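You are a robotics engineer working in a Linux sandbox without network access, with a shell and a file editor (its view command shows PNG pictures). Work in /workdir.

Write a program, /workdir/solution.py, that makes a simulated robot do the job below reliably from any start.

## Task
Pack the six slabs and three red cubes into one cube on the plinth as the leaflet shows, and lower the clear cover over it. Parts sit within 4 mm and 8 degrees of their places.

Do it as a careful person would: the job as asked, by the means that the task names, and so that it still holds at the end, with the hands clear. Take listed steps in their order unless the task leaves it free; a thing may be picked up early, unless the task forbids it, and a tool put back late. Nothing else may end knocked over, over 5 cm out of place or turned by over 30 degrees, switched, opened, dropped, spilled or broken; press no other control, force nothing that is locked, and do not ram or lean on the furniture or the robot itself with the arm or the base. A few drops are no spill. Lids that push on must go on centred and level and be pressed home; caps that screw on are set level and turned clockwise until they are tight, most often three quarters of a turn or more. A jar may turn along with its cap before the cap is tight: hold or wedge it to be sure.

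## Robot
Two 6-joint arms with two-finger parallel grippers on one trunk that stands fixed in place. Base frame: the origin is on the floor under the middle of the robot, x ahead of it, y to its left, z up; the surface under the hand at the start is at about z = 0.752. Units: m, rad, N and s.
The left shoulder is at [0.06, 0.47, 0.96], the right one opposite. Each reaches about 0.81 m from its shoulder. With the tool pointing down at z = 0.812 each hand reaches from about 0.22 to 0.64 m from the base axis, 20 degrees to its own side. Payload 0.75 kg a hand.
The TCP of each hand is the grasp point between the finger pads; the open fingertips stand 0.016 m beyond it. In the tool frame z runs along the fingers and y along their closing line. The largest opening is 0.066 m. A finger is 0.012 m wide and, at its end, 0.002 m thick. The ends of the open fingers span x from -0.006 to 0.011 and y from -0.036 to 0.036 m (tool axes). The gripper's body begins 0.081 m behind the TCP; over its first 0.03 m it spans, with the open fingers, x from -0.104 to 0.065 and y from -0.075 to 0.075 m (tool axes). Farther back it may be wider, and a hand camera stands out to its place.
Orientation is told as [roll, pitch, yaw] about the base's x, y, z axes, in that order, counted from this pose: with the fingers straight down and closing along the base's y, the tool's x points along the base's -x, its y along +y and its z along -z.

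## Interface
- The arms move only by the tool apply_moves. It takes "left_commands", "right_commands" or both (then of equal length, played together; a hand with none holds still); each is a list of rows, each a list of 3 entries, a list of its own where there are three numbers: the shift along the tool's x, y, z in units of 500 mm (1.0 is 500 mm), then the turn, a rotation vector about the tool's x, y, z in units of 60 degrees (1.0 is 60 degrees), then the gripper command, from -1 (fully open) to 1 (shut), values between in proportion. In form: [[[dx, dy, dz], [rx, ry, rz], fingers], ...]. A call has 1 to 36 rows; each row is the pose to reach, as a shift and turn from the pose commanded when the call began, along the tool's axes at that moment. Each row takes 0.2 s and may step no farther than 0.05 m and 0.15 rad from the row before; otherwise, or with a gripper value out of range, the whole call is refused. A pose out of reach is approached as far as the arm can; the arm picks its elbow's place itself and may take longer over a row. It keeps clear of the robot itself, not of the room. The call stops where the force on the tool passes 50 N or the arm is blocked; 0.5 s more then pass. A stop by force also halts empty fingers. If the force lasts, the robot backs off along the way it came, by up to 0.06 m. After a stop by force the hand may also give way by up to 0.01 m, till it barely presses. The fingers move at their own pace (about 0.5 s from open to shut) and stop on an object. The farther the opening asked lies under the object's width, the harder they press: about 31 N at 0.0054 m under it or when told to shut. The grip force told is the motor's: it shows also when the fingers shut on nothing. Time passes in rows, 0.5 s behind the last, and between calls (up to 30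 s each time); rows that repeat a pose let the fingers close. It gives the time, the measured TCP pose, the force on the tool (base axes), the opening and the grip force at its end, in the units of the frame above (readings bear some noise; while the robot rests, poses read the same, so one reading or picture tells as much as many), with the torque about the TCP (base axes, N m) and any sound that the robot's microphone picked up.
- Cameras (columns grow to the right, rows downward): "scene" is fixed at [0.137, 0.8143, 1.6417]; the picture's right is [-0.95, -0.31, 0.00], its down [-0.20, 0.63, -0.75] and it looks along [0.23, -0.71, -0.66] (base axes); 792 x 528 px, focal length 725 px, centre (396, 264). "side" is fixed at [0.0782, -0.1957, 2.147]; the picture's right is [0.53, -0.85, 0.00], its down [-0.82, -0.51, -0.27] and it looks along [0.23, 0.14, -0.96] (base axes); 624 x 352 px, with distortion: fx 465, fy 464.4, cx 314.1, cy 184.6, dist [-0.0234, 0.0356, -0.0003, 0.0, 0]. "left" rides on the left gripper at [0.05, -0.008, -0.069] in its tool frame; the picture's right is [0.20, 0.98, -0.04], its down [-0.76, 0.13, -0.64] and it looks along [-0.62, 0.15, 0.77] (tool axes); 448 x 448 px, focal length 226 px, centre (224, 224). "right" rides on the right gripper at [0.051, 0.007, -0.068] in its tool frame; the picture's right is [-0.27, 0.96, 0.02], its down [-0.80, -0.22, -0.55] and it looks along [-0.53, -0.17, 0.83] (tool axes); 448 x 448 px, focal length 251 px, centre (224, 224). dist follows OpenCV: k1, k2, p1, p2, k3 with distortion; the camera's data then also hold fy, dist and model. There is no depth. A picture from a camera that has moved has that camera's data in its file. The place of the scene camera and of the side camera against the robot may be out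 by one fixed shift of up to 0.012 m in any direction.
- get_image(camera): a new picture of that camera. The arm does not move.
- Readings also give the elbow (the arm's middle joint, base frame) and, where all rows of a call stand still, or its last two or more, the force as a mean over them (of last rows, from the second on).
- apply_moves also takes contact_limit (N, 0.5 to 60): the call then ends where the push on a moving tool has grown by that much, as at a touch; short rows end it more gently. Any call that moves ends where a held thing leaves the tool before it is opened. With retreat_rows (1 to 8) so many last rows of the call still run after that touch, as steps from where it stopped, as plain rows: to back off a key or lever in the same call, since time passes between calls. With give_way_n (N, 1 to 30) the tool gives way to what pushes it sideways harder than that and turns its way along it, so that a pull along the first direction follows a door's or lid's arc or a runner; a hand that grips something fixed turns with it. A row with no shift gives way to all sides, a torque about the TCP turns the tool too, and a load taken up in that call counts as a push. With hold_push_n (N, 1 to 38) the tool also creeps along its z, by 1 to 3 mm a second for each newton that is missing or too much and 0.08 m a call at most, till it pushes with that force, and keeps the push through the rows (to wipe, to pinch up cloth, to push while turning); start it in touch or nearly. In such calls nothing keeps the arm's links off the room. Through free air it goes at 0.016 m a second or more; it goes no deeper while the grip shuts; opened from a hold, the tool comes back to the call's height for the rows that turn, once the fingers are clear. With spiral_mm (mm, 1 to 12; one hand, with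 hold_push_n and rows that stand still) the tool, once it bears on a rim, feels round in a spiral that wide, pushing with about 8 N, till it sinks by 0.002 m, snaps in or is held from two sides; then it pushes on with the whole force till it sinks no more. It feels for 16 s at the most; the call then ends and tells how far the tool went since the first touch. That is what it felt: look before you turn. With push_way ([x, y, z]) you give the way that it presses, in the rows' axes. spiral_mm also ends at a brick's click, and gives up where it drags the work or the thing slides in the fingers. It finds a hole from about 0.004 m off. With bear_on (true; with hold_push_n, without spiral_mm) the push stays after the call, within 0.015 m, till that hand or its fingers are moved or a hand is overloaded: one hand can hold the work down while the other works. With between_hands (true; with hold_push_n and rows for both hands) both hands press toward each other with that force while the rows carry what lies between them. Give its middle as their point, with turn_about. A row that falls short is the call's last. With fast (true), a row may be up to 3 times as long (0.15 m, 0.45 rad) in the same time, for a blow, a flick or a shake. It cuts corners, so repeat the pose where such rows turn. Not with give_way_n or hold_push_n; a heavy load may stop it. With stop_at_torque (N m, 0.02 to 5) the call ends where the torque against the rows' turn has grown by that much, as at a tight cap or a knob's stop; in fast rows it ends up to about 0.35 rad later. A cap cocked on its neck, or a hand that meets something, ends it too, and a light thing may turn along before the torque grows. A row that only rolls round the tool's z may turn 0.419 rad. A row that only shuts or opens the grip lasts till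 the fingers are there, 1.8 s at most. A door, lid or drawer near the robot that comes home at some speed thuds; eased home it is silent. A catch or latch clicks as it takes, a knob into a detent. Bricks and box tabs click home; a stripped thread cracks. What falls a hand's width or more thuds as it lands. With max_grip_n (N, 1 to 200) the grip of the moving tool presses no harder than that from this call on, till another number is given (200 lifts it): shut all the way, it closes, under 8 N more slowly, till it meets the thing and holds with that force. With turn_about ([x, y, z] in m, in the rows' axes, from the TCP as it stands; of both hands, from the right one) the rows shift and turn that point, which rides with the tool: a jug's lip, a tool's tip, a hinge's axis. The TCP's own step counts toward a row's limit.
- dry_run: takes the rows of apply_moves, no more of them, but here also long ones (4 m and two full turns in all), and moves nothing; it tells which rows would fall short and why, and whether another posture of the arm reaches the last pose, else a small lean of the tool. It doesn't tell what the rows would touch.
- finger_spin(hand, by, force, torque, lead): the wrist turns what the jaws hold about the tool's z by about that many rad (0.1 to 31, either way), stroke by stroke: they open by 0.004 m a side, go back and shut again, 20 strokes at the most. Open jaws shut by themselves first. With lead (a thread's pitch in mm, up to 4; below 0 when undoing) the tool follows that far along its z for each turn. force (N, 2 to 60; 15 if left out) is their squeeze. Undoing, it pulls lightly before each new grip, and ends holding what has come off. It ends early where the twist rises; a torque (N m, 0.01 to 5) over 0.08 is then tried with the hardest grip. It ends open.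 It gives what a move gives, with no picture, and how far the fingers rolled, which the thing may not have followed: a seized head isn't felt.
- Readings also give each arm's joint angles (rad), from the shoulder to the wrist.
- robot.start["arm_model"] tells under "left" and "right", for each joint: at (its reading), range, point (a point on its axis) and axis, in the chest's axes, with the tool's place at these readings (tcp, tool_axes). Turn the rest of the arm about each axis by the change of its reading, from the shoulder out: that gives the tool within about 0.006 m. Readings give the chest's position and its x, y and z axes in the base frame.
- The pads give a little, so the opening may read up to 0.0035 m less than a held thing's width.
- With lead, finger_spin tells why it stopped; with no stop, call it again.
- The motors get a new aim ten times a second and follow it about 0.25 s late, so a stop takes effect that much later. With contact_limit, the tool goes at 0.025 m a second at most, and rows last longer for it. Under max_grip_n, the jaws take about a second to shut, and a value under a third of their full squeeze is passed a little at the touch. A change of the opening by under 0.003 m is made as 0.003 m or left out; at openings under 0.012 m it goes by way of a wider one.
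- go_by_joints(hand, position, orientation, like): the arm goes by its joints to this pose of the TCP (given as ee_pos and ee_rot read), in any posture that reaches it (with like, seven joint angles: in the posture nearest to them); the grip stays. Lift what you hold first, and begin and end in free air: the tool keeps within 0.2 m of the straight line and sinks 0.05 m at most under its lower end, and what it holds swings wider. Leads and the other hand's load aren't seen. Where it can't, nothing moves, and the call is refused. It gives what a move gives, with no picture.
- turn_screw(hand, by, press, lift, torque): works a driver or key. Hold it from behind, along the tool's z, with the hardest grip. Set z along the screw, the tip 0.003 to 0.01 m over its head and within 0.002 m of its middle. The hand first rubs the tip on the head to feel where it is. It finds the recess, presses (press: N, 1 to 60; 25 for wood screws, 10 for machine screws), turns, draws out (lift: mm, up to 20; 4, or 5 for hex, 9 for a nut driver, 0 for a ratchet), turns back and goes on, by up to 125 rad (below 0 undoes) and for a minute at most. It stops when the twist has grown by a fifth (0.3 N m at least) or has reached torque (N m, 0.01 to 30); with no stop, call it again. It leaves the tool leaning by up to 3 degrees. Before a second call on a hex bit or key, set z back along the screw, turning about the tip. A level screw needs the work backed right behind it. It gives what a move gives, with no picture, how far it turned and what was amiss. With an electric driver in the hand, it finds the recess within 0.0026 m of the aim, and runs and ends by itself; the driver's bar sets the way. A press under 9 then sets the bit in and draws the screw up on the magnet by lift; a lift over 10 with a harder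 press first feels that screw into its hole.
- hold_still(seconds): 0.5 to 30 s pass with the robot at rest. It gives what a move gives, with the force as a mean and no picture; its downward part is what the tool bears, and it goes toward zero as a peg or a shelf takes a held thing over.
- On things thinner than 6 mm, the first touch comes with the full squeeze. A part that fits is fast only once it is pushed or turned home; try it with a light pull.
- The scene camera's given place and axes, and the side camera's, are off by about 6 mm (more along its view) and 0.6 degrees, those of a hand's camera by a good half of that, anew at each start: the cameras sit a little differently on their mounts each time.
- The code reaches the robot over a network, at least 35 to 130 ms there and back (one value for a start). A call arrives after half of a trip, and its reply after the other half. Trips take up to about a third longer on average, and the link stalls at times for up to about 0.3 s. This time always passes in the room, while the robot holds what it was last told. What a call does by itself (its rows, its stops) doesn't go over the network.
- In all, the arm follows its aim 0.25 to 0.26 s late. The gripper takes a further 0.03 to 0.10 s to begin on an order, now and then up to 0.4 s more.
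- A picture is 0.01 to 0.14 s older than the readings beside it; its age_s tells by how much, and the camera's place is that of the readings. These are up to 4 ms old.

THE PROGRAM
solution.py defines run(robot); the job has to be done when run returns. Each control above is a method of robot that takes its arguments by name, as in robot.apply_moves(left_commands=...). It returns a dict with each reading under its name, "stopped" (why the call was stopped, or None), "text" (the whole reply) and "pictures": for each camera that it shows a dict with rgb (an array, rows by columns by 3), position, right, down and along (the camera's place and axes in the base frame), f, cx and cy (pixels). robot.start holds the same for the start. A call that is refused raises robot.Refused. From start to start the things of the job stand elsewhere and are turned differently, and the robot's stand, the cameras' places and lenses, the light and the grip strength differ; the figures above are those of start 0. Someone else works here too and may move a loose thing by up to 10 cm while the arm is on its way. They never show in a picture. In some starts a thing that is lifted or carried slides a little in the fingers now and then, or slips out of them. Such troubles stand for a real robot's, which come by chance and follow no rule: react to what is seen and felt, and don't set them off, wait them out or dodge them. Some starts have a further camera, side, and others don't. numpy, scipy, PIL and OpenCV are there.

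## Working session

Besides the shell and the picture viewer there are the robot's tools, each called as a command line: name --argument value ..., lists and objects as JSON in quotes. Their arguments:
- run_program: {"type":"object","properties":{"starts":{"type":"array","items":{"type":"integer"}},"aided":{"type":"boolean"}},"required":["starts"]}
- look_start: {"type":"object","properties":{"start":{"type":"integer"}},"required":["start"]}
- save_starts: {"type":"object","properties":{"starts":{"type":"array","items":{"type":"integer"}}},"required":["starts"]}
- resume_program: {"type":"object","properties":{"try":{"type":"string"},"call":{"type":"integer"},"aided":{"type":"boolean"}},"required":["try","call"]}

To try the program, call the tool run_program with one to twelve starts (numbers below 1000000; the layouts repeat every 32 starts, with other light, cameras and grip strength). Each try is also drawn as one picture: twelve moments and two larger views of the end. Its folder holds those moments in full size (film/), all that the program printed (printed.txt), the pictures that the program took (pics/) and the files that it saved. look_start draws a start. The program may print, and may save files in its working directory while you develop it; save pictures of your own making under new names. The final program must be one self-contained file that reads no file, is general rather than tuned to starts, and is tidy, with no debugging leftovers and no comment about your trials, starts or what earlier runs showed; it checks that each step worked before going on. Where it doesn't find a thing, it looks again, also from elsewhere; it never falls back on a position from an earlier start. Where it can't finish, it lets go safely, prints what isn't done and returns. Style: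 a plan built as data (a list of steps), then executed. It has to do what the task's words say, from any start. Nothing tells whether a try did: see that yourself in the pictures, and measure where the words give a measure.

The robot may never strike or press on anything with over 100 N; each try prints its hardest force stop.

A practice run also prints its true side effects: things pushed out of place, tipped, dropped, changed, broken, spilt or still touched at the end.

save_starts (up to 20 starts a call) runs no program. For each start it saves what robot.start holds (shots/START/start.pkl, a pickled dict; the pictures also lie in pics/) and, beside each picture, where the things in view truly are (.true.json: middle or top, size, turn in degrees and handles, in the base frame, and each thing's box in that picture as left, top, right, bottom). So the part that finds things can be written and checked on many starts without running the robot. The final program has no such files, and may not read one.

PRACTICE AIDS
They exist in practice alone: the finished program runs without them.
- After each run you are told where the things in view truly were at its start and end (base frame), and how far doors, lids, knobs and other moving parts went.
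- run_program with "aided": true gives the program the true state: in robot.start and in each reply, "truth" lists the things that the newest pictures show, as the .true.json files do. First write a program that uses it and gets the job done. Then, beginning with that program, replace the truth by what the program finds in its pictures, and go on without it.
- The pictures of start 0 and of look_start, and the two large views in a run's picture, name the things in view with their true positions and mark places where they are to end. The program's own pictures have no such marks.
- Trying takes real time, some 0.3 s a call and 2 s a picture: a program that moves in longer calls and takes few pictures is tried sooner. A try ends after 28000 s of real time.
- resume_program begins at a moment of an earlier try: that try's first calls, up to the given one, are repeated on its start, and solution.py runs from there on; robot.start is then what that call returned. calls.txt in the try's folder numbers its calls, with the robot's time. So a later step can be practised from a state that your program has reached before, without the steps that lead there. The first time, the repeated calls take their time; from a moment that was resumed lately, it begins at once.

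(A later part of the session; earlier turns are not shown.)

```bash
cd /workdir && cat src/c_vision.py
```

```text
# ------------------------------------------------------------------------------------ vision

# For each contrast bit, the mix of the logarithms of red, green and blue that shows it.
MIXES = np.float32([(0.2, 0.2, 0.2), (-0.2, -0.2, -0.2), (1, -0.9, 0), (-0.6, 1.1, -0.4),
                    (-0.6, 0.1, 0.6), (0, 0.7, -0.6)])
HALF_SURE = 0.025
DIRECTIONS = 12
CREASE = 0.25
SIGHT = 0.35
SLIP = np.diag([0.7 * MM, 0.1 * MM, 0.7 * MM, 0.2 * DEG, 1.2 * DEG, 0.2 * DEG]) ** 2

# Limits of hue (degrees), saturation and brightness for the upper face of each kind of thing.
COLOURS = {"red": ((-20, 0.27, 0.42), (20, 1, 1)), "green": ((70, 0.13, 0.3), (160, 1, 1)),
           "blue": ((190, 0.17, 0.4), (232, 1, 1)), "cream": ((10, 0, 0.55), (100, 0.5, 1)),
           "plinth": ((5, 0.3, 0.27), (45, 0.8, 1)), "cover": ((5, 0.3, 0.45), (45, 0.85, 1)),
           "board": ((225, 0.08, 0.12), (340, 0.6, 0.8))}

# What a new find must reach: the share of its edges in sight, the share of those that the picture
# bears out, the number of such edges, and the share of its upper face that has its colour.
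PROOF = {"board": (0.5, 0.8, 8, 0.45), "plinth": (0.75, 0.8, 6, 0.6), "cover": (0.7, 0.8, 6, 0.8),
         "block": (0.8, 0.87, 4, 0.8)}

Samples = namedtuple("Samples", "points normals contrast weight owner edge")
Match = namedtuple("Match", "share found edges")
UNSEEN = Match(0, 0, 0)


def edge_sight(form, size, eyes):
    """For eyes in a shape's frame and each edge: how surely it shows, its normal, its bevel's shift.

    The normal stands on the plane through the eye and the edge, toward the edge's first face. An
    outline shows surely; a crease between two faces shows only if they are lit differently.
    """
    edges = form.edges
    along = unit(edges.end - edges.start)
    rays = (edges.start + edges.end) / 2 * size - eyes[..., None, :]
    normals = unit(np.cross(along, rays))
    first, second = (normals * edges.wing).sum(-1), (normals * edges.other).sum(-1)
    outline = first * second > 0
    crease = ((rays * (edges.wing + edges.other)).sum(-1) > 0) & (along[:, 2] == 0)
    shows = np.maximum(outline, CREASE * crease) * (abs(second) * edges.depth > 0.018 * norm(rays, axis=-1))
    outer = np.where((abs(first) < abs(second))[..., None], edges.wing, edges.other)
    offsets = np.where(outline[..., None], outer, (edges.wing + edges.other) / 2)
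    return shows, normals * np.sign(first)[..., None], offsets * edges.bevel[:, None]


class View:
    """One picture of a hand camera."""

    def __init__(self, picture, hand):
        self.hand, self.camera = hand, hand.camera
        self.focal, self.centre = picture["f"], np.array([picture["cx"], picture["cy"]]) - 0.5
        self.colours = cv2.GaussianBlur(np.float32(picture["rgb"]), (0, 0), 0.7)
        self.logs = np.log(self.colours + 20)
        self.hsv = cv2.cvtColor(cv2.GaussianBlur(self.colours / 255, (0, 0), 1), cv2.COLOR_RGB2HSV)
        self.hsv[..., 0] = (self.hsv[..., 0] + 20) % 360 - 20
        slopes = np.array([[cv2.Sobel(self.logs @ mix, -1, *order) / 8 for order in ((1, 0), (0, 1))]
                           for mix in MIXES])
        steepness = norm(slopes, axis=1, keepdims=True)
        self.slopes = slopes * steepness / (steepness ** 2 + HALF_SURE ** 2)
        self.maps = {}
        fingers = [carry(hand.tool.place(), finger_points(hand.opening, side, (0, 0.065)))
                   for side in (-1, 1)]
        self.free = 1 - self.paint(fingers, 5)

    def eye(self):
        return self.camera.place()[:3, 3]

    def project(self, points):
        local = carry(inverse(self.camera.place()), points)
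        return local[..., :2] * self.focal / np.maximum(local[..., 2:], 0.005) + self.centre

    def land(self, pixels, height):
        """Where the rays through pixels meet a level plane; flat and long rays are left out."""
        rays = np.c_[pixels - self.centre, np.full(len(pixels), self.focal)]
        rays = unit(rays) @ self.camera.place()[:3, :3].T
        drop = self.eye()[2] - height
        rays = rays[-rays[:, 2] > max(0.55, drop / SIGHT)]
        return self.eye() - rays * drop / rays[:, 2:]

    def paint(self, hulls, margin):
        """A mask of the convex hulls of these sets of points."""
        mask = np.zeros(self.logs.shape[:2], np.float32)
        for points in hulls:
            cv2.fillConvexPoly(mask, cv2.convexHull(np.int32(self.project(points).round())), 1)
        return cv2.dilate(mask, np.ones((2 * margin + 1,) * 2))

    def coloured(self, kind):
        low, high = COLOURS[kind]
        return np.float32(cv2.inRange(self.hsv, np.float32(low), np.float32(high) + 0.01) > 0) * self.free

    @staticmethod
    def read(image, pixels):
        """The image's values at an array of places; 0 outside."""
        places = np.float32(pixels).reshape(-1, 2)
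        padded = np.resize(places, (len(places) // 1024 + 1, 1024, 2))
        values = cv2.remap(image, padded, None, cv2.INTER_LINEAR).reshape((-1,) + image.shape[2:])
        return values[:len(places)].reshape(pixels.shape[:-1] + image.shape[2:])

    def edge_map(self, contrast, direction, blur):
        """How much each pixel's neighbourhood looks like an edge of this kind."""
        if (contrast, direction) not in self.maps:
            angle = np.float32(2 * np.pi * direction / DIRECTIONS)
            rise = np.max([slope[0] * np.cos(angle) + slope[1] * np.sin(angle)
                           for slope, bit in zip(self.slopes, CONTRAST_BITS) if contrast & bit], 0)
            rise = np.square(np.square(np.maximum(rise, 0)))
            self.maps[contrast, direction] = rise if contrast == DARK else rise * self.free
        if (contrast, direction, blur) not in self.maps:
            self.maps[contrast, direction, blur] = cv2.GaussianBlur(self.maps[contrast, direction], (0, 0), blur)
        return self.maps[contrast, direction, blur]

    def likeness(self, points, normals, contrast, blur):
        """For each edge, how well the picture agrees with it at each of its points."""
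        across = normals @ self.camera.place()[:3, :2]
        turns = np.arctan2(across[:, 1], across[:, 0]) / (2 * np.pi)
        keys = contrast * DIRECTIONS + np.int32(np.round(turns * DIRECTIONS)) % DIRECTIONS
        pixels, scores = self.project(points), np.zeros(points.shape[:2])
        for key in np.unique(keys):
            scores[keys == key] = self.read(self.edge_map(*divmod(key, DIRECTIONS), blur), pixels[keys == key])
        return scores

    def measure(self, samples, reach):
        """For each sample: how many pixels off its edge lies, how sure that is, pixels per metre."""
        camera = self.camera.place()
        across = samples.normals @ camera[:3, :2]
        gain = self.focal / norm(across, axis=1) / carry(inverse(camera), samples.points)[:, 2]
        across = unit(across)[:, None]
        steps = np.arange(-reach - 1, reach + 1.1, 0.5)
        line = self.project(samples.points)[:, None] + across * steps[:, None]
        along = across[..., ::-1] * (1, -1)
        profile = np.mean([self.read(self.colours, line + along * k) for k in (-1.5, 0, 1.5)], 0)
        rise = np.log((profile[:, 3:-1] + 20) / (profile[:, 1:-3] + 20))
        rise = np.maximum(rise @ MIXES.T * (samples.contrast[:, None, None] & CONTRAST_BITS > 0), 0).max(2)
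        steep = norm(profile[:, 2:] - profile[:, :-2], axis=2)
        before, peak, after = steep[:, :-2], steep[:, 1:-1], steep[:, 2:]
        rise = rise * ((peak >= before) & (peak > after) & (peak > 2))
        places = steps[2:-2] + 0.25 * (after - before) / np.maximum(2 * peak - before - after, 1e-3)
        best = np.arange(len(rise)), (rise * np.exp(-(steps[2:-2] / reach) ** 2)).argmax(1)
        sure = rise[best] ** 4 / (rise[best] ** 4 + HALF_SURE ** 4)
        return np.clip(places[best], -reach, reach), sure, gain


class Scene:
    """The things of the job, as the hand cameras have seen them."""

    def __init__(self, belief):
        self.belief, self.random = belief, np.random.default_rng(0)
        self.sought = None
        self.table = Frame(belief, None, pose(TABLE_GUESS * Z), spread(0, 8, 0, 0))
        self.size = Value(belief, np.ones(3), np.full((3, 3), 0.04 ** 2))
        board_size = Value(belief, np.ones(3), np.diag([0.05, 0.05, 0]) ** 2)
        self.bodies = [Body(kind, self.table, FORMS[kind][0], board_size if kind == "board" else self.size)
                       for kind, count in KIT.items() for _ in range(count)]
        self.plinth, self.cover = (body for body in self.bodies if body.kind in ("plinth", "cover"))

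    def known(self, *kinds):
        return [body for body in self.bodies if body.known and (body.kind in kinds or not kinds)]

    def sample(self, view, bodies):
        """Points on the edges of these bodies that nothing hides, and each body's share in sight."""
        eye, parts = view.eye(), []
        for owner, body in enumerate(bodies):
            place, size, edges = body.place(), body.size.value, body.shape.edges
            shows, normals, offsets = edge_sight(body.shape, size, carry(inverse(place), eye))
            starts, ends = (carry(place, points * size + offsets) for points in edges[:2])
            lengths = norm(unit(starts - eye) - unit(ends - eye), axis=1) * view.focal
            counts = np.minimum(np.int32(lengths / 4), 30) * (shows > 0)
            edge = np.repeat(np.arange(len(counts)), counts)
            part = (np.arange(len(edge)) - (np.cumsum(counts) - counts)[edge] + 1) / (counts[edge] + 1)
            weight = shows[edge] if body.parent is view.hand.tool and body.kind in HUES else np.ones(len(edge))
            parts.append((starts[edge] + (ends - starts)[edge] * part[:, None], normals[edge] @ place[:3, :3].T,
                          edges.contrast[edge] | DARK * (weight < 1), weight, np.full(len(edge), owner), 100 * owner + edge))
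        points, _, contrast, _, owner, _ = columns = list(map(np.concatenate, zip(*parts)))
        pixels = view.project(points)
        shown = (abs(pixels - view.centre) < view.centre - 6).all(1)
        shown &= (contrast == DARK) | (view.read(view.free, pixels) > 0.99) & ~self.hidden(eye, points, bodies, owner)
        total = np.maximum(np.bincount(owner, minlength=len(bodies)), 1)
        return (Samples(*(column[shown] for column in columns)),
                np.bincount(owner[shown], minlength=len(bodies)) / total)

    def hidden(self, eye, points, bodies, owner):
        """Which of the points lie behind their own body's main solid, or behind or just past another body."""
        hidden, lengths = np.zeros(len(points), bool), norm(points - eye, axis=1)
        for index, body in enumerate(bodies + [other for other in self.known() if other not in bodies]):
            inward, own = inverse(body.place()), owner == index
            origin, rays = carry(inward, eye), (points - eye) @ inward[:3, :3].T + 1e-12
            growth, last = np.where(own, -0.8, 1)[:, None] * MM, 1 - np.where(own, 1.5, 7) * MM / lengths
            for rank, (middle, half) in enumerate(body.shape.solids * body.size.value):
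                near, far = ((middle - origin + sign * np.sign(rays) * (half + growth)) / rays for sign in (-1, 1))
                hidden |= (near.max(1) < np.minimum(far.min(1), last)) & (far.min(1) > 0) & (~own | (rank == 0))
        return hidden

    def leverage(self, view, bodies, samples):
        """How each sample moves against the camera with each entry of the filter's state."""
        slopes, camera = np.zeros(samples.points.shape + (len(self.belief.cov),)), view.camera.motion()
        for owner, body in enumerate(bodies):
            own, place, motion = samples.owner == owner, body.place(), body.motion() - camera
            points = samples.points[own]
            growth = place[:3, :3] * (carry(inverse(place), points) / body.size.value)[:, None]
            slopes[own] = (motion[:3] + np.cross(points[:, None], np.eye(3)) @ motion[3:]
                           + growth @ body.size.rows())
        return slopes

    def align(self, view, bodies, cov):
        """Moves the belief, within a covariance, to where the bodies' edges suit the picture best.

        Random trials are drawn along the directions that show most, then narrowed to the best.
        """
        change, (variances, axes) = np.zeros(len(cov)), np.linalg.eigh(cov)
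        basis = axes * np.sqrt(np.maximum(variances, 0))
        for _ in range(9):
            samples = self.sample(view, bodies)[0]
            samples = Samples(*(column[::len(column) // 300 + 1] for column in samples))
            if len(samples.points) < 10:
                break
            slopes = self.leverage(view, bodies, samples)
            gain = view.focal / norm(samples.points - view.eye(), axis=1) / np.sqrt(len(slopes))
            _, sizes, modes = np.linalg.svd(np.einsum("n,ni,nij->nj", gain, samples.normals, slopes) @ basis, False)
            if norm(sizes) < 0.8:
                break
            basis = basis @ modes[:9].T
            trials = self.random.standard_normal((9, 700))
            points = samples.points[:, None] + (slopes @ basis @ trials).transpose(0, 2, 1)
            blur = 6 if norm(sizes) > 7 else 3 if norm(sizes) > 2.5 else 1.2
            scores = samples.weight @ view.likeness(points, samples.normals, samples.contrast, blur)
            best = trials[:, np.argsort(-scores)[:25]]
            self.belief.correct(basis @ best.mean(1))
            change += basis @ best.mean(1)
            basis = basis @ np.linalg.cholesky(np.cov(best) + 0.1 * np.eye(9))
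        return change

    def match(self, view, bodies, cov=None):
        """Fits the belief to the bodies' edges in a view and tells how well each was found."""
        before = self.belief.state()
        change = self.align(view, bodies, before[1] if cov is None else cov)
        for reach in (5, 4, 3, 2.5, 2.5):
            samples, shares = self.sample(view, bodies)
            if len(samples.points) < 8:
                self.belief.restore(before)
                return [UNSEEN] * len(bodies)
            misses, sure, gain = view.measure(samples, reach)
            rows = np.einsum("n,ni,nij->nj", gain, samples.normals, self.leverage(view, bodies, samples))
            left = misses
            for _ in range(3):
                weights = sure / (1 + (2.5 * left / reach) ** 2) ** 2 / (0.4 + 0.1 * np.bincount(samples.edge)[samples.edge])
                target, after = self.belief.solve(rows, misses + rows @ change, weights)
                left = misses - rows @ (target - change)
            self.belief.correct(target - change)
            change = target
        self.belief.cov = after
        hits, matches = sure * (abs(left) < 1.5), []
        for owner, share in enumerate(shares):
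            own = samples.owner == owner
            edges = sum(hits[samples.edge == edge].mean() > 0.5 for edge in set(samples.edge[own]))
            matches.append(Match(share, np.average(hits[own], weights=samples.weight[own]), edges) if own.sum() >= 8 else UNSEEN)
        return matches

    @staticmethod
    def top_pixels(view, body, places, count):
        """For each pose of a body, a grid of pixels on its upper face; for the cover, on its knob."""
        middle, half = body.shape.solids[0] * (0.7, 0.7, 1) if body.kind == "cover" else (0, body.shape.half)
        probes = (grid(*[np.linspace(-0.65, 0.65, count)] * 2, (1,)) * half + middle) * body.size.value
        return view.project(probes @ places[:, :3, :3].transpose(0, 2, 1) + places[:, None, :3, 3])

    def plausible(self, view, body):
        """Whether a body's upper face has its colour, and a block's is plain and borne by something."""
        pixels, = self.top_pixels(view, body, body.place()[None], 9)
        lowest = carry(body.place(), body.corners())[:, 2].min() - self.table.place()[2, 3]
        trace("plausible", body, view.read(view.coloured(body.kind), pixels).mean(), np.ptp(view.read(view.logs, pixels), axis=0).max(), lowest)
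        return (view.read(view.coloured(body.kind), pixels).mean() >= PROOF.get(body.kind, PROOF["block"])[3]
                and (body.kind not in HUES or np.ptp(view.read(view.logs, pixels), axis=0).max() < 0.42)
                and (-8 * MM < lowest < 24 * MM or self.over_plinth(body.place()[:2, 3])))

    def over_plinth(self, spots):
        return self.plinth.known & (norm(spots - self.plinth.place()[:2, 3], axis=-1) < 0.08)

    def guesses(self, view, body):
        """Likely shapes and poses of a body in a view, from its colour and its edges."""
        taken = view.paint([carry(other.place(), other.corners()) for other in self.known()
                            if other.kind == body.kind or other.kind not in ("board", "cover", "plinth")], 0)
        mask = cv2.erode(view.coloured(body.kind) * (1 - taken), np.ones((5, 5)))
        pixels, size, found = np.argwhere(mask[::2, ::2])[:, ::-1] * 2.0, body.size.value, []
        levels = [0] if body.kind in FLAT else np.array([9, 23, 45, 68]) * MM
        stances = list(itertools.product(FORMS[body.kind], levels))
        for form, level in stances if body.kind == self.sought else stances[:1]:
            body.shape, foot = form, self.table.place()[2, 3] + level
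            step = 2.5 * MM + form.half.max() / 30
            spots = view.land(pixels, foot + (form.solids.sum(1)[:, 2].max() + form.half[2]) * size[2])[:, :2]
            spots = spots[((spots > WORK_AREA[0]) & (spots < WORK_AREA[1])).all(1) & (self.over_plinth(spots) | (level == levels[0]))]
            spots = np.unique(np.round(spots / step), axis=0) * step
            if not len(spots):
                continue
            span = 90 if form.half[0] == form.half[1] else 180
            yaws = heading_of(body.place()[:3, 0]) + np.arange(-span / 2 * DEG, span / 2 * DEG, 1.2 * step / form.half.max())
            places = np.tile([pose((foot + form.half[2] * size[2]) * Z, rotation(yaw * Z)) for yaw in yaws], (len(spots), 1, 1))
            places[:, :2, 3] = np.repeat(spots, len(yaws), 0)
            fills = view.read(view.coloured(body.kind), self.top_pixels(view, body, places, 4)).mean(1)
            keep = np.argsort(-fills)[:8000]
            places, fills, turns = places[keep], fills[keep], yaws[keep % len(yaws)]
            back = places[:, :3, :3].transpose(0, 2, 1)
            shows, normals, _ = edge_sight(form, size, (back @ (view.eye() - places[:, :3, 3])[..., None])[..., 0])
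            index, edge = np.nonzero(shows)
            points = np.linspace(form.edges.start, form.edges.end, 9, axis=1)[:, 1::2] * size
            likeness = view.likeness(points[edge] @ back[index] + places[index, None, :3, 3], (normals @ back)[index, edge],
                                     form.edges.contrast[edge], 6 if body.kind == "board" else 3)
            scores = np.bincount(index, likeness.sum(1)) * fills
            for _ in range(5):
                best = scores.argmax()
                found.append((scores[best], form, places[best]))
                near = norm(places[:, :3, 3] - places[best, :3, 3], axis=1) < 0.5 * form.half.max()
                scores[near & (np.cos((turns - turns[best]) * 360 / span) > 0.5)] = 0
        found = [guess[1:] for guess in sorted(found, key=lambda guess: -guess[0]) if guess[0] > 0]
        return found[:14 if body.kind == self.sought else 6]

    def find(self, view, body):
        """Looks for a body whose place is not known. Of a mere glimpse, the place is kept as a hint."""
        body.attach(self.table)
        body.freedom, flat = body.full_freedom, body.kind in FLAT
        before, hint, results = self.belief.state(), body.value, []
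        for body.shape, place in self.guesses(view, body):
            body.reset(inverse(self.table.place()) @ place, spread(100, 0.6, 0.1, 60) if flat else spread(100, 6, 6, 60))
            near = spread(5, 0.1, 0.1, 3) if flat else spread(2, 3, 6, 6)
            match, = self.match(view, [body], body.widened(near) + body.size.widened(body.size.cov()))
            trace("find", view, body, match)
            if np.all(np.array(match) >= PROOF.get(body.kind, PROOF["block"])[:3]):
                if self.plausible(view, body):
                    results.append((match, body.shape, self.belief.state()))
            elif match.found > 0.95 and match.share > 0.4:
                hint = pose(body.value[:3, 3], hint[:3, :3])
            self.belief.restore(before)
        if not results:
            body.value = hint
            return None
        match, body.shape, state = max(results, key=lambda result: result[0].found + 0.3 * result[0].share)
        self.belief.restore(state)
        body.known, body.seen_from, body.missed = True, [], 0
        return match

    def track(self, view):
        """Follows all known bodies in a view, looks for the others, and returns those seen."""
        for body in self.known():
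            body.loosen(SLIP if body.parent is view.hand.tool else body.wander(0.1))
        before, seen = self.belief.state(), dict.fromkeys(self.known())
        while seen:
            matches = self.match(view, list(seen))
            trace("track", view, seen, matches)
            seen = {body: match for body, match in zip(seen, matches) if match.found > 0.55}
            if len(seen) == sum(match.share > 0 for match in matches):
                break
            self.belief.restore(before)
        for body in sorted(self.known(), key=lambda body: (body.parent is not view.hand.tool, -body.half()[0])):
            if match := self.regain(view, body, seen.get(body, UNSEEN).found):
                seen[body] = match
        for kind in KIT:
            for body in self.bodies:
                if body.kind == kind and not body.known:
                    if not (match := self.find(view, body)):
                        break
                    seen[body] = match
        for body, match in seen.items():
            if match.share > 0.4 and match.found > 0.72:
                body.missed = 0
                if all(norm(eye - view.eye()) > 0.025 for eye in body.seen_from):
                    body.seen_from.append(view.eye())
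        return seen

    def regain(self, view, body, found):
        """Looks round about for a body in plain sight of whose edges too small a share was found.

        A held body is looked for farther down, where it would be had it slid in the fingers.
        """
        tool, sight = view.hand.tool, view.eye() - body.place()[:3, 3]
        held, busy = body.parent is tool, any(other.parent is tool for other in self.bodies)
        if found > (0.9 if held else 0.75) or body.parent is self.plinth and (busy or not self.plinth.known or self.plinth.missed):
            return None
        share = self.sample(view, [body])[1][0]
        if not held and (share < 0.3 or norm(sight) > SIGHT or unit(sight)[2] < 0.55):
            return None
        before, results = self.belief.state(), []
        for slide, amount in ((0, 3), (3, 2), (6, 2), (9, 2), (12, 2), (0, 7)) if held else ((0, 3), (0, 7)):
            body.correct(np.r_[-slide * MM * tool.place()[2, :3], 0, 0, 0])
            body.loosen(amount ** 2 * SLIP if held else body.wander(amount))
            match, = self.match(view, [body])
            results.append((match.found - 0.012 * amount - 0.002 * slide, match, self.belief.state()))
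            self.belief.restore(before)
        _, match, state = max(results, key=lambda result: result[0])
        trace("again", view, body, match, found)
        if match.found > max(0.72, found + 0.08) and match.edges >= 3:
            self.belief.restore(state)
            return match
        body.missed += not found and share > 0.6
        return None

    def clearance(self, points, ignore=()):
        """How far points are from the nearest known body; the least over the last axis."""
        least = box_distance(points - ROBOT_PLATE[0], ROBOT_PLATE[1])
        for body in self.known():
            if body not in ignore:
                local = carry(inverse(body.place()), points)
                for middle, half in body.shape.solids * body.size.value:
                    least = np.minimum(least, box_distance(local - middle, half))
                if body.kind == "cover":
                    least = np.minimum(least, box_distance(local, body.half()))
        return least.min(-1)
```

```bash
cd /workdir && cat src/d_arm.py src/e_worker.py
```

```text
# -------------------------------------------------------------------------------------- arms

class Arm(Hand):
    """Moves a hand to true poses, allowing for the friction and the sag of its joints."""

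    # How far each joint rests from its command after turning backward and forward (rad); for the
    # shoulder, per metre that the wrist stands out.
    LAG = np.array([(1.5, 90, 15, 3.3, 3.5, 3.5), (-2, 11, -1, -2.1, -4.5, -3.2)]) * 1e-3
    SAG = 3.5 * MM  # so far the hand may hang below its aim

    def __init__(self, robot, belief, side):
        super().__init__(belief, robot.start, side)
        self.robot, self.sign = robot, 1 if side == "left" else -1
        self.command, self.forward = self.linkage.angles, np.ones(6, int)
        self.grip, self.rest = -1.0, pose((0.3, 0.43 * self.sign, TABLE_GUESS + 0.24), FINGERS_DOWN)
        self.shoulder, elbow, wrist = self.linkage.points[[1, 2, 4]]
        self.length = norm(elbow - self.shoulder) + norm(wrist - elbow)
        self.wrist = carry(inverse(self.linkage.tcp), wrist)

    def stretch(self, goal):
        """How much of the arm's length a pose takes."""
        return norm(carry(goal, self.wrist) - self.shoulder) / self.length

    def drawn_in(self, goal):
        """The pose, shifted level toward the shoulder if that is needed to reach it."""
        arm = carry(goal, self.wrist) - self.shoulder
        allowed = np.sqrt((0.99 * self.length) ** 2 - arm[2] ** 2)
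        return moved(goal, arm * (X + Y) * min(0, allowed / norm(arm[:2]) - 1))

    def solve(self, goal, near=None):
        """The joint readings at which the tool truly has this pose, or None."""
        linkage = self.linkage
        if near is None:
            near = linkage.zero.copy()
            a, b = (carry(tool, self.wrist) - self.shoulder for tool in (linkage.tcp, goal))
            near[0] += (np.arctan2(b[1], b[0]) - np.arctan2(a[1], a[0])) * linkage.axes[0, 2]
            rest = inverse(linkage.forward(near)[0]) @ goal
            roll = np.arctan2(rest[1, 0] - rest[0, 1], rest[0, 0] + rest[1, 1])
            near[5] = (near[5] + roll * (linkage.axes[5] @ linkage.tcp[:3, 2]) + np.pi) % (2 * np.pi) - np.pi
        angles = linkage.backward(goal @ inverse(self.tool.value), near + linkage.value)
        return None if angles is None else angles - linkage.value

    def reaches(self, goal):
        """Whether a pose is well inside the arm's range, with the wrist well bent."""
        angles = self.solve(goal) if self.stretch(goal) < 0.98 else None
        low, high = self.linkage.limits.T
        return angles is not None and angles[4] > 0.6 and all((angles > low + 0.2) & (angles < high - 0.2))

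    def hull(self, opening):
        """Points on the fingers, the gripper's body and the camera, in the tool's frame."""
        depths = np.r_[0:24:3, 24:96:8] * MM
        body = grid(np.linspace(-104, 65, 12), np.linspace(-75, 75, 11), (-81,)) * MM
        camera = carry(self.bracket, grid((-20, 0, 20), (-20, 0, 20), (-20, 2)) * MM)
        return np.vstack([finger_points(opening, -1, depths), finger_points(opening, 1, depths), body, camera])

    def take(self, reading):
        self.opening = reading[self.side + "_grip_width"]
        self.follow(self.told(reading), np.array(reading[self.side + "_joint angles"])[Linkage.JOINTS])
        return reading["stopped"]

    def go_by_joints(self, told):
        """Goes to a pose as the readings tell it. After this the command is known exactly."""
        rolls = Rotation.from_matrix(told[:3, :3] @ FINGERS_DOWN).as_euler("xyz")
        self.take(self.robot.go_by_joints(hand=self.side, position=told[:3, 3].tolist(), orientation=rolls.tolist()))
        self.command = self.linkage.backward(told, self.linkage.angles)

    def loads(self, angles):
        arm = carry(self.linkage.forward(angles)[0], self.wrist) - self.shoulder
        return np.array([1, norm(arm[:2]), 1, 1, 1, 1])

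    def send(self, commands, **options):
        """Plays joint commands, one to a row."""
        for first in range(0, len(commands), 21):
            part, back = commands[first:first + 21], inverse(self.linkage.forward(self.command)[0])
            steps = [twist(np.eye(4), back @ self.linkage.forward(angles)[0]) for angles in part]
            rows = [[(step[:3] / 0.5).tolist(), (step[3:] / (60 * DEG)).tolist(), self.grip] for step in steps]
            stopped = self.take(self.robot.apply_moves(**{self.side + "_commands": rows}, **options))
            self.command = part[-1]
            trace("sent", self)
            if stopped:
                trace("stopped", stopped)
                self.go_by_joints(self.linkage.forward(self.linkage.angles - self.LAG.mean(0) * self.loads(self.linkage.angles))[0])
                raise Setback(f"the {self.side} arm was stopped: {stopped}")

    def run(self, path):
        """Leads the joints along a path. Where one turns back, its friction is taken up first."""
        commands, last = [self.command], self.linkage.angles
        for angles in path:
            forward = np.where(abs(angles - last) > 3e-4, angles > last, self.forward)
            lags = self.LAG[forward, range(6)] * self.loads(angles)
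            for aim in [last - lags] * any(forward[1:3] != self.forward[1:3]) + [angles - lags]:
                step = twist(*(self.linkage.forward(end)[0] for end in (commands[-1], aim)))
                rows = int(max(norm(step[:3]) / 0.045, norm(step[3:]) / 0.14, *abs(aim - commands[-1]) / 0.3)) + 1
                commands += list(np.linspace(commands[-1], aim, rows + 1)[1:])
            self.forward, last = forward, angles
        trace("aim", self, "run", last)
        self.send(commands[1:])

    def trim(self, point, shift):
        """Shifts a point of the tool a little, by the joints that slip most evenly."""
        screws = self.linkage.forward(self.linkage.angles)[1]
        slopes, ease = screws[:3] + np.cross(screws[3:].T, point).T, np.array([0.7, 0, 0, 0.5, 1, 0])
        turns = np.eye(6)[1] * (shift[2] + 0.5 * MM) / slopes[2, 1] * (not -1.2 * MM < shift[2] < self.SAG)
        turns += ease * (np.linalg.pinv(slopes[:2] * ease) @ (shift - slopes @ turns)[:2])
        forward = np.where(abs(turns) > 8e-4, turns > 0, self.forward)
        play = (self.LAG[self.forward, range(6)] - self.LAG[forward, range(6)]) * self.loads(self.linkage.angles)
        self.forward = forward
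        trace("aim", self, "trim", self.linkage.angles + turns)
        self.send([self.command + 0.8 * (turns + play)])

    def sink(self, depth):
        """Lets the shoulder down, so that the hand comes to bear lightly on what is under it."""
        turn = np.eye(6)[1] * depth / self.loads(self.linkage.angles)[1]
        self.send([self.command + turn / 2, self.command + turn])

    def line(self, goal, start, step):
        """Joint angles along the straight way from a posture to a pose."""
        end = self.solve(goal)
        if end is None or end[4] < 0.35:
            raise Setback(f"the {self.side} arm does not reach there")
        a, b = (self.linkage.forward(angles)[0] for angles in (start, end))
        turn = max(norm(twist(a, b)[3:]), abs(end[5] - start[5]) - abs(end[0] - start[0]))
        path = []
        for share in np.linspace(0, 1, int(max(norm(b[:3, 3] - a[:3, 3]) / step, turn / 0.12)) + 2)[1:]:
            near = start + share * (end - start)
            between = pose(a[:3, 3] + share * (b - a)[:3, 3], self.linkage.forward(near)[0][:3, :3])
            angles = self.linkage.backward(between, near) if self.stretch(between) < 0.99 else None
            path.append(near if angles is None else angles)
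        return path

    def move(self, *goals, step=25 * MM):
        path = [self.linkage.angles]
        for goal in goals:
            path += self.line(self.drawn_in(goal), path[-1], step)
        self.run(path[1:])

    def set_opening(self, opening, **options):
        self.grip = float(np.clip(1 - 2 * opening / WIDEST, -1, 1))
        self.send([self.command] * 2, **options)


# ---------------------------------------------------------------------------------- handling

# "hold" is the tool's pose in the body's frame, "seat" the body's pose where it is to go.
Grip = namedtuple("Grip", "arm body hold width opening seat")
CUBE_TURNS = Rotation.create_group("O").as_matrix().round()
LEANS = np.array([0, 10, -10, 18, -18, 25, -25, 32, -32, 38, -38, 45, -45]) * DEG


def resting(body):
    """A body's pose, set level if it nearly is."""
    place = body.place()
    tilt = np.cross(place[:3, 2], Z)
    return moved(place, turn=tilt) if norm(tilt) < 5 * DEG else place


def holds(body, depth):
    """Ways to take a body from above: the tool's pose in its frame, the width taken, a price."""
    half, scale = body.half(), body.size.value[0]
    for yaw in np.arange(0, 360, 15 if body.kind == "cover" else 90) * DEG:
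        across = rotation(yaw * Z)[:, 1]
        if body.kind == "cover":
            spots, width = [body.shape.solids[0].sum(0) * Z * scale], 2 * KNOB_RADIUS * scale
        elif body.kind == "plinth":
            width = (PLINTH_HALF - RECESS_HALF) * scale
            spots = [half * Z + sign * across * (half[0] - width / 2) for sign in (-1, 1)]
        else:
            spots, width = [half * Z + np.cross(across, Z) * off * MM for off in (0, -4, 4)], 2 * abs(across) @ half
        for spot, lean in itertools.product(spots, LEANS):
            axes = rotation(yaw * Z) @ rotation(lean * Y) @ FINGERS_DOWN
            rise = PAD_HALF * (np.cos(lean) + abs(np.sin(lean))) - depth
            yield pose(spot + rise * Z - axes @ (PAD_MIDDLE, 0, FINGERTIP - PAD_HALF), axes), width, 0.15 * any(spot[:2])


def pushes(body):
    """Ways to push a body low down, on a side or astride a corner: tool pose, direction, opening."""
    half, large = body.half(), body.kind == "plinth"
    for yaw, lean in itertools.product(range(0, 360, 45 if large else 90), range(10 if large else 25, 45, 5)):
        ahead, across, _ = rotation(yaw * DEG * Z).T
        opening = min(2 * abs(across) @ half - 14 * MM, WIDEST - 2 * MM)
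        spot = (15 * MM - half[2]) * Z - ahead * (abs(ahead) @ half - opening / 2 * (yaw % 90 > 0))
        axes = rotation(yaw * DEG * Z) @ rotation(-lean * DEG * Y) @ FINGERS_DOWN
        yield pose(spot - axes @ (PAD_MIDDLE - PAD_HALF, 0, FINGERTIP), axes), ahead, opening


class Worker:
    """Looks at things, takes them and sets them down."""

    def __init__(self, robot):
        self.robot, self.belief = robot, Belief()
        self.arms = [Arm(robot, self.belief, side) for side in ("left", "right")]
        self.scene = Scene(self.belief)
        self.table = self.scene.table
        self.arm = self.held = self.width = None
        self.failed, self.seen = [], {}

    def floor(self):
        return self.table.place()[2, 3]

    def look(self, sought=None):
        """Takes a picture with the working hand and returns the bodies seen in it."""
        self.scene.sought = sought
        picture = self.robot.get_image(camera=self.arm.side)["pictures"][self.arm.side]
        self.arm.follow(camera_pose(picture) @ inverse(self.arm.bracket))
        trace("picture", self, picture)
        self.seen = self.scene.track(View(picture, self.arm))
        trace("looked", self, picture)
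        return self.seen

    def use(self, arm):
        """Changes the working hand; the other one waits at its side."""
        if self.arm not in (None, arm):
            self.travel(self.arm.rest)
        self.arm = arm

    def travel(self, goal):
        """Goes up, across at a height that clears everything, and down to a pose."""
        arm, start = self.arm, self.arm.tool.place()
        hull = arm.hull(arm.opening)
        if self.held:
            hull = np.vstack([hull, carry(self.held.value, grid(*[np.linspace(-1, 1, 5)] * 3) * self.held.half())])
        bottoms = [carry(end, hull)[:, 2].min() for end in (start, goal)]
        for height in self.floor() + np.arange(65, 200, 10) * MM:
            up, over = (arm.drawn_in(moved(end, max(0, height - bottom) * Z)) for end, bottom in zip((start, goal), bottoms))
            way = [arm.linkage.forward(angles + arm.linkage.value)[0] for angles in arm.line(over, arm.solve(up), 15 * MM)]
            if self.scene.clearance(np.vstack([carry(tool, hull) for tool in way]), [self.held]) > 14 * MM:
                break
        arm.move(up, over, goal)

    def look_at(self, point, distance, heading, sought=None):
        """Looks at a point from above, over the fingers. "heading" counts from the arm's own direction."""
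        arm = self.arm
        outward = unit((point - arm.shoulder) * (X + Y))
        for farther, lean in itertools.product((0, 0.03, 0.07), np.arange(0, 55, 6) * DEG):
            sight = carry(arm.bracket, unit(np.array([0, -0.5, 1])) * (distance + farther))
            axes = (rotation(np.cross(outward, Z) * lean)
                    @ rotation((np.arctan2(outward[1], outward[0]) + heading * arm.sign) * Z) @ FINGERS_DOWN)
            goal = pose(point - axes @ sight, axes)
            if arm.reaches(goal) and self.scene.clearance(carry(goal, arm.hull(WIDEST))) > 12 * MM:
                self.travel(goal)
                if arm.grip > -1:
                    arm.set_opening(WIDEST)
                return self.look(sought)
        return []

    def nearer_arm(self, point):
        return min(self.arms, key=lambda arm: norm(point - arm.shoulder) - 0.12 * (arm is self.arm))

    def inspect(self, body, times=2, middle=None):
        """Looks at a body, or at a point near it, from several sides; tells if it was seen so often."""
        distance = 0.145 + norm(body.half()) if middle is None else 0.19
        middle = body.place()[:3, 3] if middle is None else middle
        self.use(self.nearer_arm(middle))
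        turned = heading_of(-self.arm.tool.place()[:3, 0]) - heading_of(middle - self.arm.shoulder)
        heading = np.clip((turned * self.arm.sign + np.pi) % (2 * np.pi) - np.pi, -2.4, 2.4)
        for turn in np.array([0, 70, 140, 210]) * DEG:
            times -= body in self.look_at(middle, distance, heading - np.copysign(turn, heading))
            if not times or body.missed > 2:
                break
        return not times

    def search(self, kind):
        """Looks round till all things of a kind were seen from several sides; tells if they were."""
        bodies = [body for body in self.scene.bodies if body.kind == kind]
        outlooks = [(spot, heading) for heading in (40, -50, 120)
                    for spot in grid((0.3, 0.43, 0.55), np.linspace(-0.34, 0.34, 5), (self.floor(),))]
        for count in range(60):
            for body in bodies:
                if body.known and (body.missed or len(body.seen_from) < 3):
                    self.inspect(body)
                    body.known, body.missed = body.missed < 2 and len(body.seen_from) >= 2, 0
            lost = [body.place()[:3, 3] for body in bodies if not body.known]
            if not lost:
                return True
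            last = np.r_[np.clip(lost[0][:2], (0.27, -0.4), (0.58, 0.4)), self.floor()]
            outlooks.sort(key=lambda outlook: norm(outlook[0] - last) + 0.2 * (outlook[1] == 120))
            spot, heading = outlooks.pop(0) if count % 4 > 1 else (last, (20 + 70 * count + 130) % 260 - 130)
            self.use(self.nearer_arm(spot))
            self.look_at(spot, 0.26, heading * DEG, kind)
        return False

    def find_all(self):
        for kind in KIT:
            if kind != "board" and not self.search(kind):
                raise Setback(f"a {kind} thing is not to be found")

    def choose(self, bodies, seats, parent, depth, drop=0):
        """The best grip that takes one of the bodies to one of its seats in a parent frame, or None."""
        options, floor = [], self.floor()
        for arm, body in itertools.product(self.arms, bodies):
            start, ends = resting(body), [(seat, price, parent.place() @ moved(seat, drop * Z)) for seat, price in seats(body)]
            for hold, width, cost in holds(body, depth):
                tool = start @ hold
                if arm.stretch(tool) < 0.98:
                    cost += (15 * max(0, arm.stretch(tool) - 0.94) + 3 * (1 + tool[2, 2]) + 0.3 * (arm is not self.arm)
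                             + 2 * sum(norm(twist(tool, other) * (60, 60, 60, 3, 3, 3)) < 1 for other in self.failed))
                    for seat, price, place in ends:
                        end = place @ hold
                        if end[2, 2] < -0.6 and arm.stretch(end) < 0.96:
                            price += cost + 6 * (1 + end[2, 2]) + 25 * max(0, arm.stretch(end) - 0.92)
                            options.append((price, Grip(arm, body, hold, width, None, seat), tool, end))
        least, best = np.inf, None
        for cost, grip, tool, end in sorted(options, key=lambda option: option[0]):
            if cost > least:
                break
            last_room = self.room(grip.arm, end, grip.width + 6 * MM, [grip.body])
            for gap, price in ((7 * MM, 0), (4.5 * MM, 1)) if last_room > 0.5 * MM else ():
                room = self.room(grip.arm, tool, grip.width + 2 * gap, [grip.body], (0, 0.015, 0.03, 0.06))
                price += cost + 4 * MM / np.clip(room, 1e-6, 6 * MM) - 4 / 6 + 3 * MM / min(last_room, 4 * MM) - 3 / 4
                if room > 0.8 * MM and price < least and grip.arm.reaches(tool) and grip.arm.reaches(end):
                    least, best = price, grip._replace(opening=grip.width + 2 * gap)
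                    trace("best", self, best, tool, end, price)
        trace("grip", best)
        return best

    def room(self, arm, tool, opening, ignored, backs=(0,)):
        """How far a hand at a pose, or drawn back from it, stays from the table and from other bodies."""
        hull = np.vstack([carry(tool, arm.hull(opening)) - back * tool[:3, 2] for back in backs])
        return min(self.scene.clearance(hull, ignored), hull[:, 2].min() - self.floor() - 2 * MM)

    def steer(self, goal, point, tolerance, *groups):
        """Looks and trims till a point of the tool is at its place; returns what is left to go.

        Of each group of bodies, one at least has to be seen meanwhile.
        """
        for tries_left in range(5, -1, -1):
            if not any(all(seen.keys() & group for group in groups) for seen in (self.look() for _ in range(3))):
                raise Setback("the work is not where it was")
            here = carry(self.arm.tool.place(), point)
            miss = carry(goal(), point) - here
            trace("steer", miss, twist(self.arm.tool.place(), goal())[3:])
            if norm(miss[:2]) > 15 * MM:
                raise Setback("the work has moved")
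            there = norm(np.r_[miss[:2], 0.6 * min(miss[2] + 0.5 * MM, 0)]) < tolerance and miss[2] < Arm.SAG
            if there or miss[2] < -6 * MM or not tries_left:
                return miss
            if norm(miss[:2]) > 8.5 * MM:
                self.arm.move(goal(), step=6 * MM)
            else:
                self.arm.trim(here, miss)

    def take(self, grip):
        """Comes down on a body, watching it, and shuts the fingers on it."""
        arm, body, tip = grip.arm, grip.body, FINGERTIP * Z
        planned = resting(body) @ grip.hold

        def goal(back):
            tool = resting(body) @ grip.hold
            if body.missed or norm(twist(planned, tool) * (1, 1, 1, 0.05, 0.05, 0.05)) > 15 * MM:
                raise Setback(f"the {body.kind} thing is no longer where it was")
            return tool @ pose(-back * Z)

        self.use(arm)
        self.failed.append(planned)
        self.travel(goal(60 * MM))
        self.look()
        arm.set_opening(grip.opening)
        arm.move(goal(24 * MM), step=12 * MM)
        self.steer(lambda: goal(24 * MM), tip, 2 * MM, [body])
        arm.move(goal(0), step=8 * MM)
        miss = self.steer(lambda: goal(0), tip, 2 * MM)
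        if miss[2] < -5 * MM:
            raise Setback("the fingers landed on something")
        body.freedom = body.full_freedom
        if miss[2] < -1 * MM or body.kind in FLAT:
            arm.sink(-miss[2] + 3 * MM * (body.kind in FLAT))
        arm.set_opening(0)
        trace("gripped", grip, arm.opening)
        if not -6 * MM < arm.opening - grip.width < 3 * MM:
            arm.set_opening(grip.opening)
            raise Setback("the fingers did not get it square")
        self.held, self.width, self.failed = body, arm.opening, []
        body.attach(arm.tool)
        body.loosen(spread(1, 0.7, 2, 2))

    def let_go(self, parent, gap=4 * MM):
        """Opens the fingers a little and draws them out."""
        arm, body = self.arm, self.held
        body.attach(parent)
        self.held = None
        arm.set_opening(arm.opening + 3.5 * MM)
        arm.set_opening(self.width + 2 * gap + 2 * MM)
        body.loosen(body.wander(1))
        arm.move(moved(arm.tool.place(), 30 * MM * Z), step=8 * MM)

    def place(self, seat, parent, way):
        """Leads the held body to a seat by offsets from it, each with a tolerance (mm).

        Fine stretches are made by trimming alone. Tells if it got there without catching on anything.
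        """
        arm, body = self.arm, self.held
        riders = [other for other in self.scene.known() if parent in (other, other.parent)]
        groups = () if parent is self.table else ([body], riders)

        def goal(offset):
            return parent.place() @ moved(seat, np.array(offset) * MM) @ inverse(body.value)

        self.travel(goal(way[0][:3] + 12 * Z))
        self.look()
        for *offset, tolerance in way:
            foot = carry(body.value, -(abs(seat[2, :3]) @ body.half()) * seat[2, :3])
            if tolerance >= 1:
                arm.move(goal(offset), step=7 * MM)
            for other in riders if groups else ():
                other.loosen(other.wander(1 if other is parent and other in self.seen else 0.3))
            if self.steer(lambda: goal(offset), foot, tolerance * MM, *groups)[2] < -3.5 * MM:
                return False
        return True

    def free_seats(self, body, form):
        """Poses on free spots of the table in which a body stands as this shape does, with prices."""
        spots = grid((0.25, 0.28, 0.31, 0.34), np.r_[-0.3:-0.11:0.03, 0.12:0.31:0.03], (form.half[2] * body.size.value[2],))
        rooms = self.scene.clearance(carry(self.table.place(), spots * (X + Y))[:, None] + np.outer((0.005, 0.04), Z), [body])
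        prices = (0.08 / np.clip(rooms - norm(form.half[:2]), 1e-3, 0.08)) ** 2 + abs(spots[:, 1]) - 3 * spots[:, 0]
        best = [np.where(spots[:, 1] * sign > 0, prices, np.inf).argmin() for sign in (-1, 1)]
        return [(pose(spots[index], rotation(yaw * Z) @ turn), prices[index])
                for index in best for yaw in np.array([0, 45, 90, 135]) * DEG for turn in fitting_turns(body, form)]

    def set_down(self, seat):
        self.place(seat, self.table, [(0, 0, 14, 5), (0, 0, 0, 5)])
        self.arm.sink(3 * MM)
        self.let_go(self.table)

    def set_aside(self, body):
        """Puts a body, the usual way up, on a free spot of the table; tells if there was a way to."""
        form = FORMS[body.kind][0]
        seats = self.free_seats(body, form)
        grip = self.choose([body], lambda _: seats, self.table, 13 * MM)
        if grip:
            self.take(grip)
            self.set_down(grip.seat)
            body.upright(form)
            self.inspect(body)
        return bool(grip)

    def free_hand(self):
        """Sets down what the hand still holds, or notes that it has lost it."""
        arm, body = self.arm, self.held
        arm.set_opening(0)
        body.seen_from = []
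        if arm.opening < self.width - 4 * MM:
            body.attach(self.table)
            self.held = None
        elif carry(body.place(), body.corners())[:, 2].min() < self.floor() + 8 * MM:
            self.let_go(self.table)
        else:
            ends = [(seat, price, self.table.place() @ seat @ inverse(body.value)) for seat, price in self.free_seats(body, body.shape)]
            self.set_down(min(ends, key=lambda end: end[1] + 100 * (not arm.reaches(end[2]) or self.room(arm, end[2], self.width, [body]) < 0))[0])

    def shove(self, body, goal):
        """Pushes a body toward a pose with both fingertips; tells if there was a way to."""
        start = pose(body.place()[:3, 3], goal[:3, :3])
        shift, options = (goal - start)[:3, 3] * (X + Y), []
        riders = [body] + [other for other in self.scene.bodies if other.parent is body]
        for arm, (hold, ahead, opening) in itertools.product(self.arms, pushes(body)):
            aim = unit(shift) @ goal[:3, :3] @ ahead
            ready, touch, end, back = (place @ moved(hold, -gap * MM * ahead) for place, gap in ((start, 10), (start, 0), (goal, 0), (goal, 10)))
            if aim > 0.7 and arm.reaches(ready) and arm.reaches(end):
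                room = min(self.room(arm, tool, opening, ignored) for tool, ignored in ((ready, []), (touch, [body]), (end, riders)))
                if room > 2.5 * MM:
                    cost = 0.01 / min(room, 0.01) + end[2, 2] - 20 * aim - 3 * abs(ahead).sum() + 0.3 * (arm is not self.arm)
                    options.append((cost, arm, opening, ready, end, back))
        if options:
            _, arm, opening, ready, end, back = min(options, key=lambda option: option[0])
            trace("shove", arm.side, body.kind, shift * 1e3, ready[:3, 2] * 100, _)
            self.use(arm)
            self.travel(moved(ready, 60 * MM * Z))
            arm.set_opening(opening)
            arm.move(ready, step=10 * MM)
            self.steer(lambda: ready, FINGERTIP * Z, 2 * MM)
            arm.move(end, step=5 * MM)
            body.correct(np.r_[shift @ body.ground()[:3, :3], 0, 0, 0])
            body.loosen(body.wander(1 + norm(shift) / 0.02))
            arm.move(back, moved(back, 30 * MM * Z), step=8 * MM)
        return bool(options)


def fitting_turns(body, form):
    """The quarter turns after which a body fills the same box as an upright one of this shape."""
    turns = [turn for turn in CUBE_TURNS if np.allclose(abs(turn) @ body.shape.half, form.half, atol=MM)]
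    return [turn for turn in turns if turn[2, 2] == 1] or turns
```

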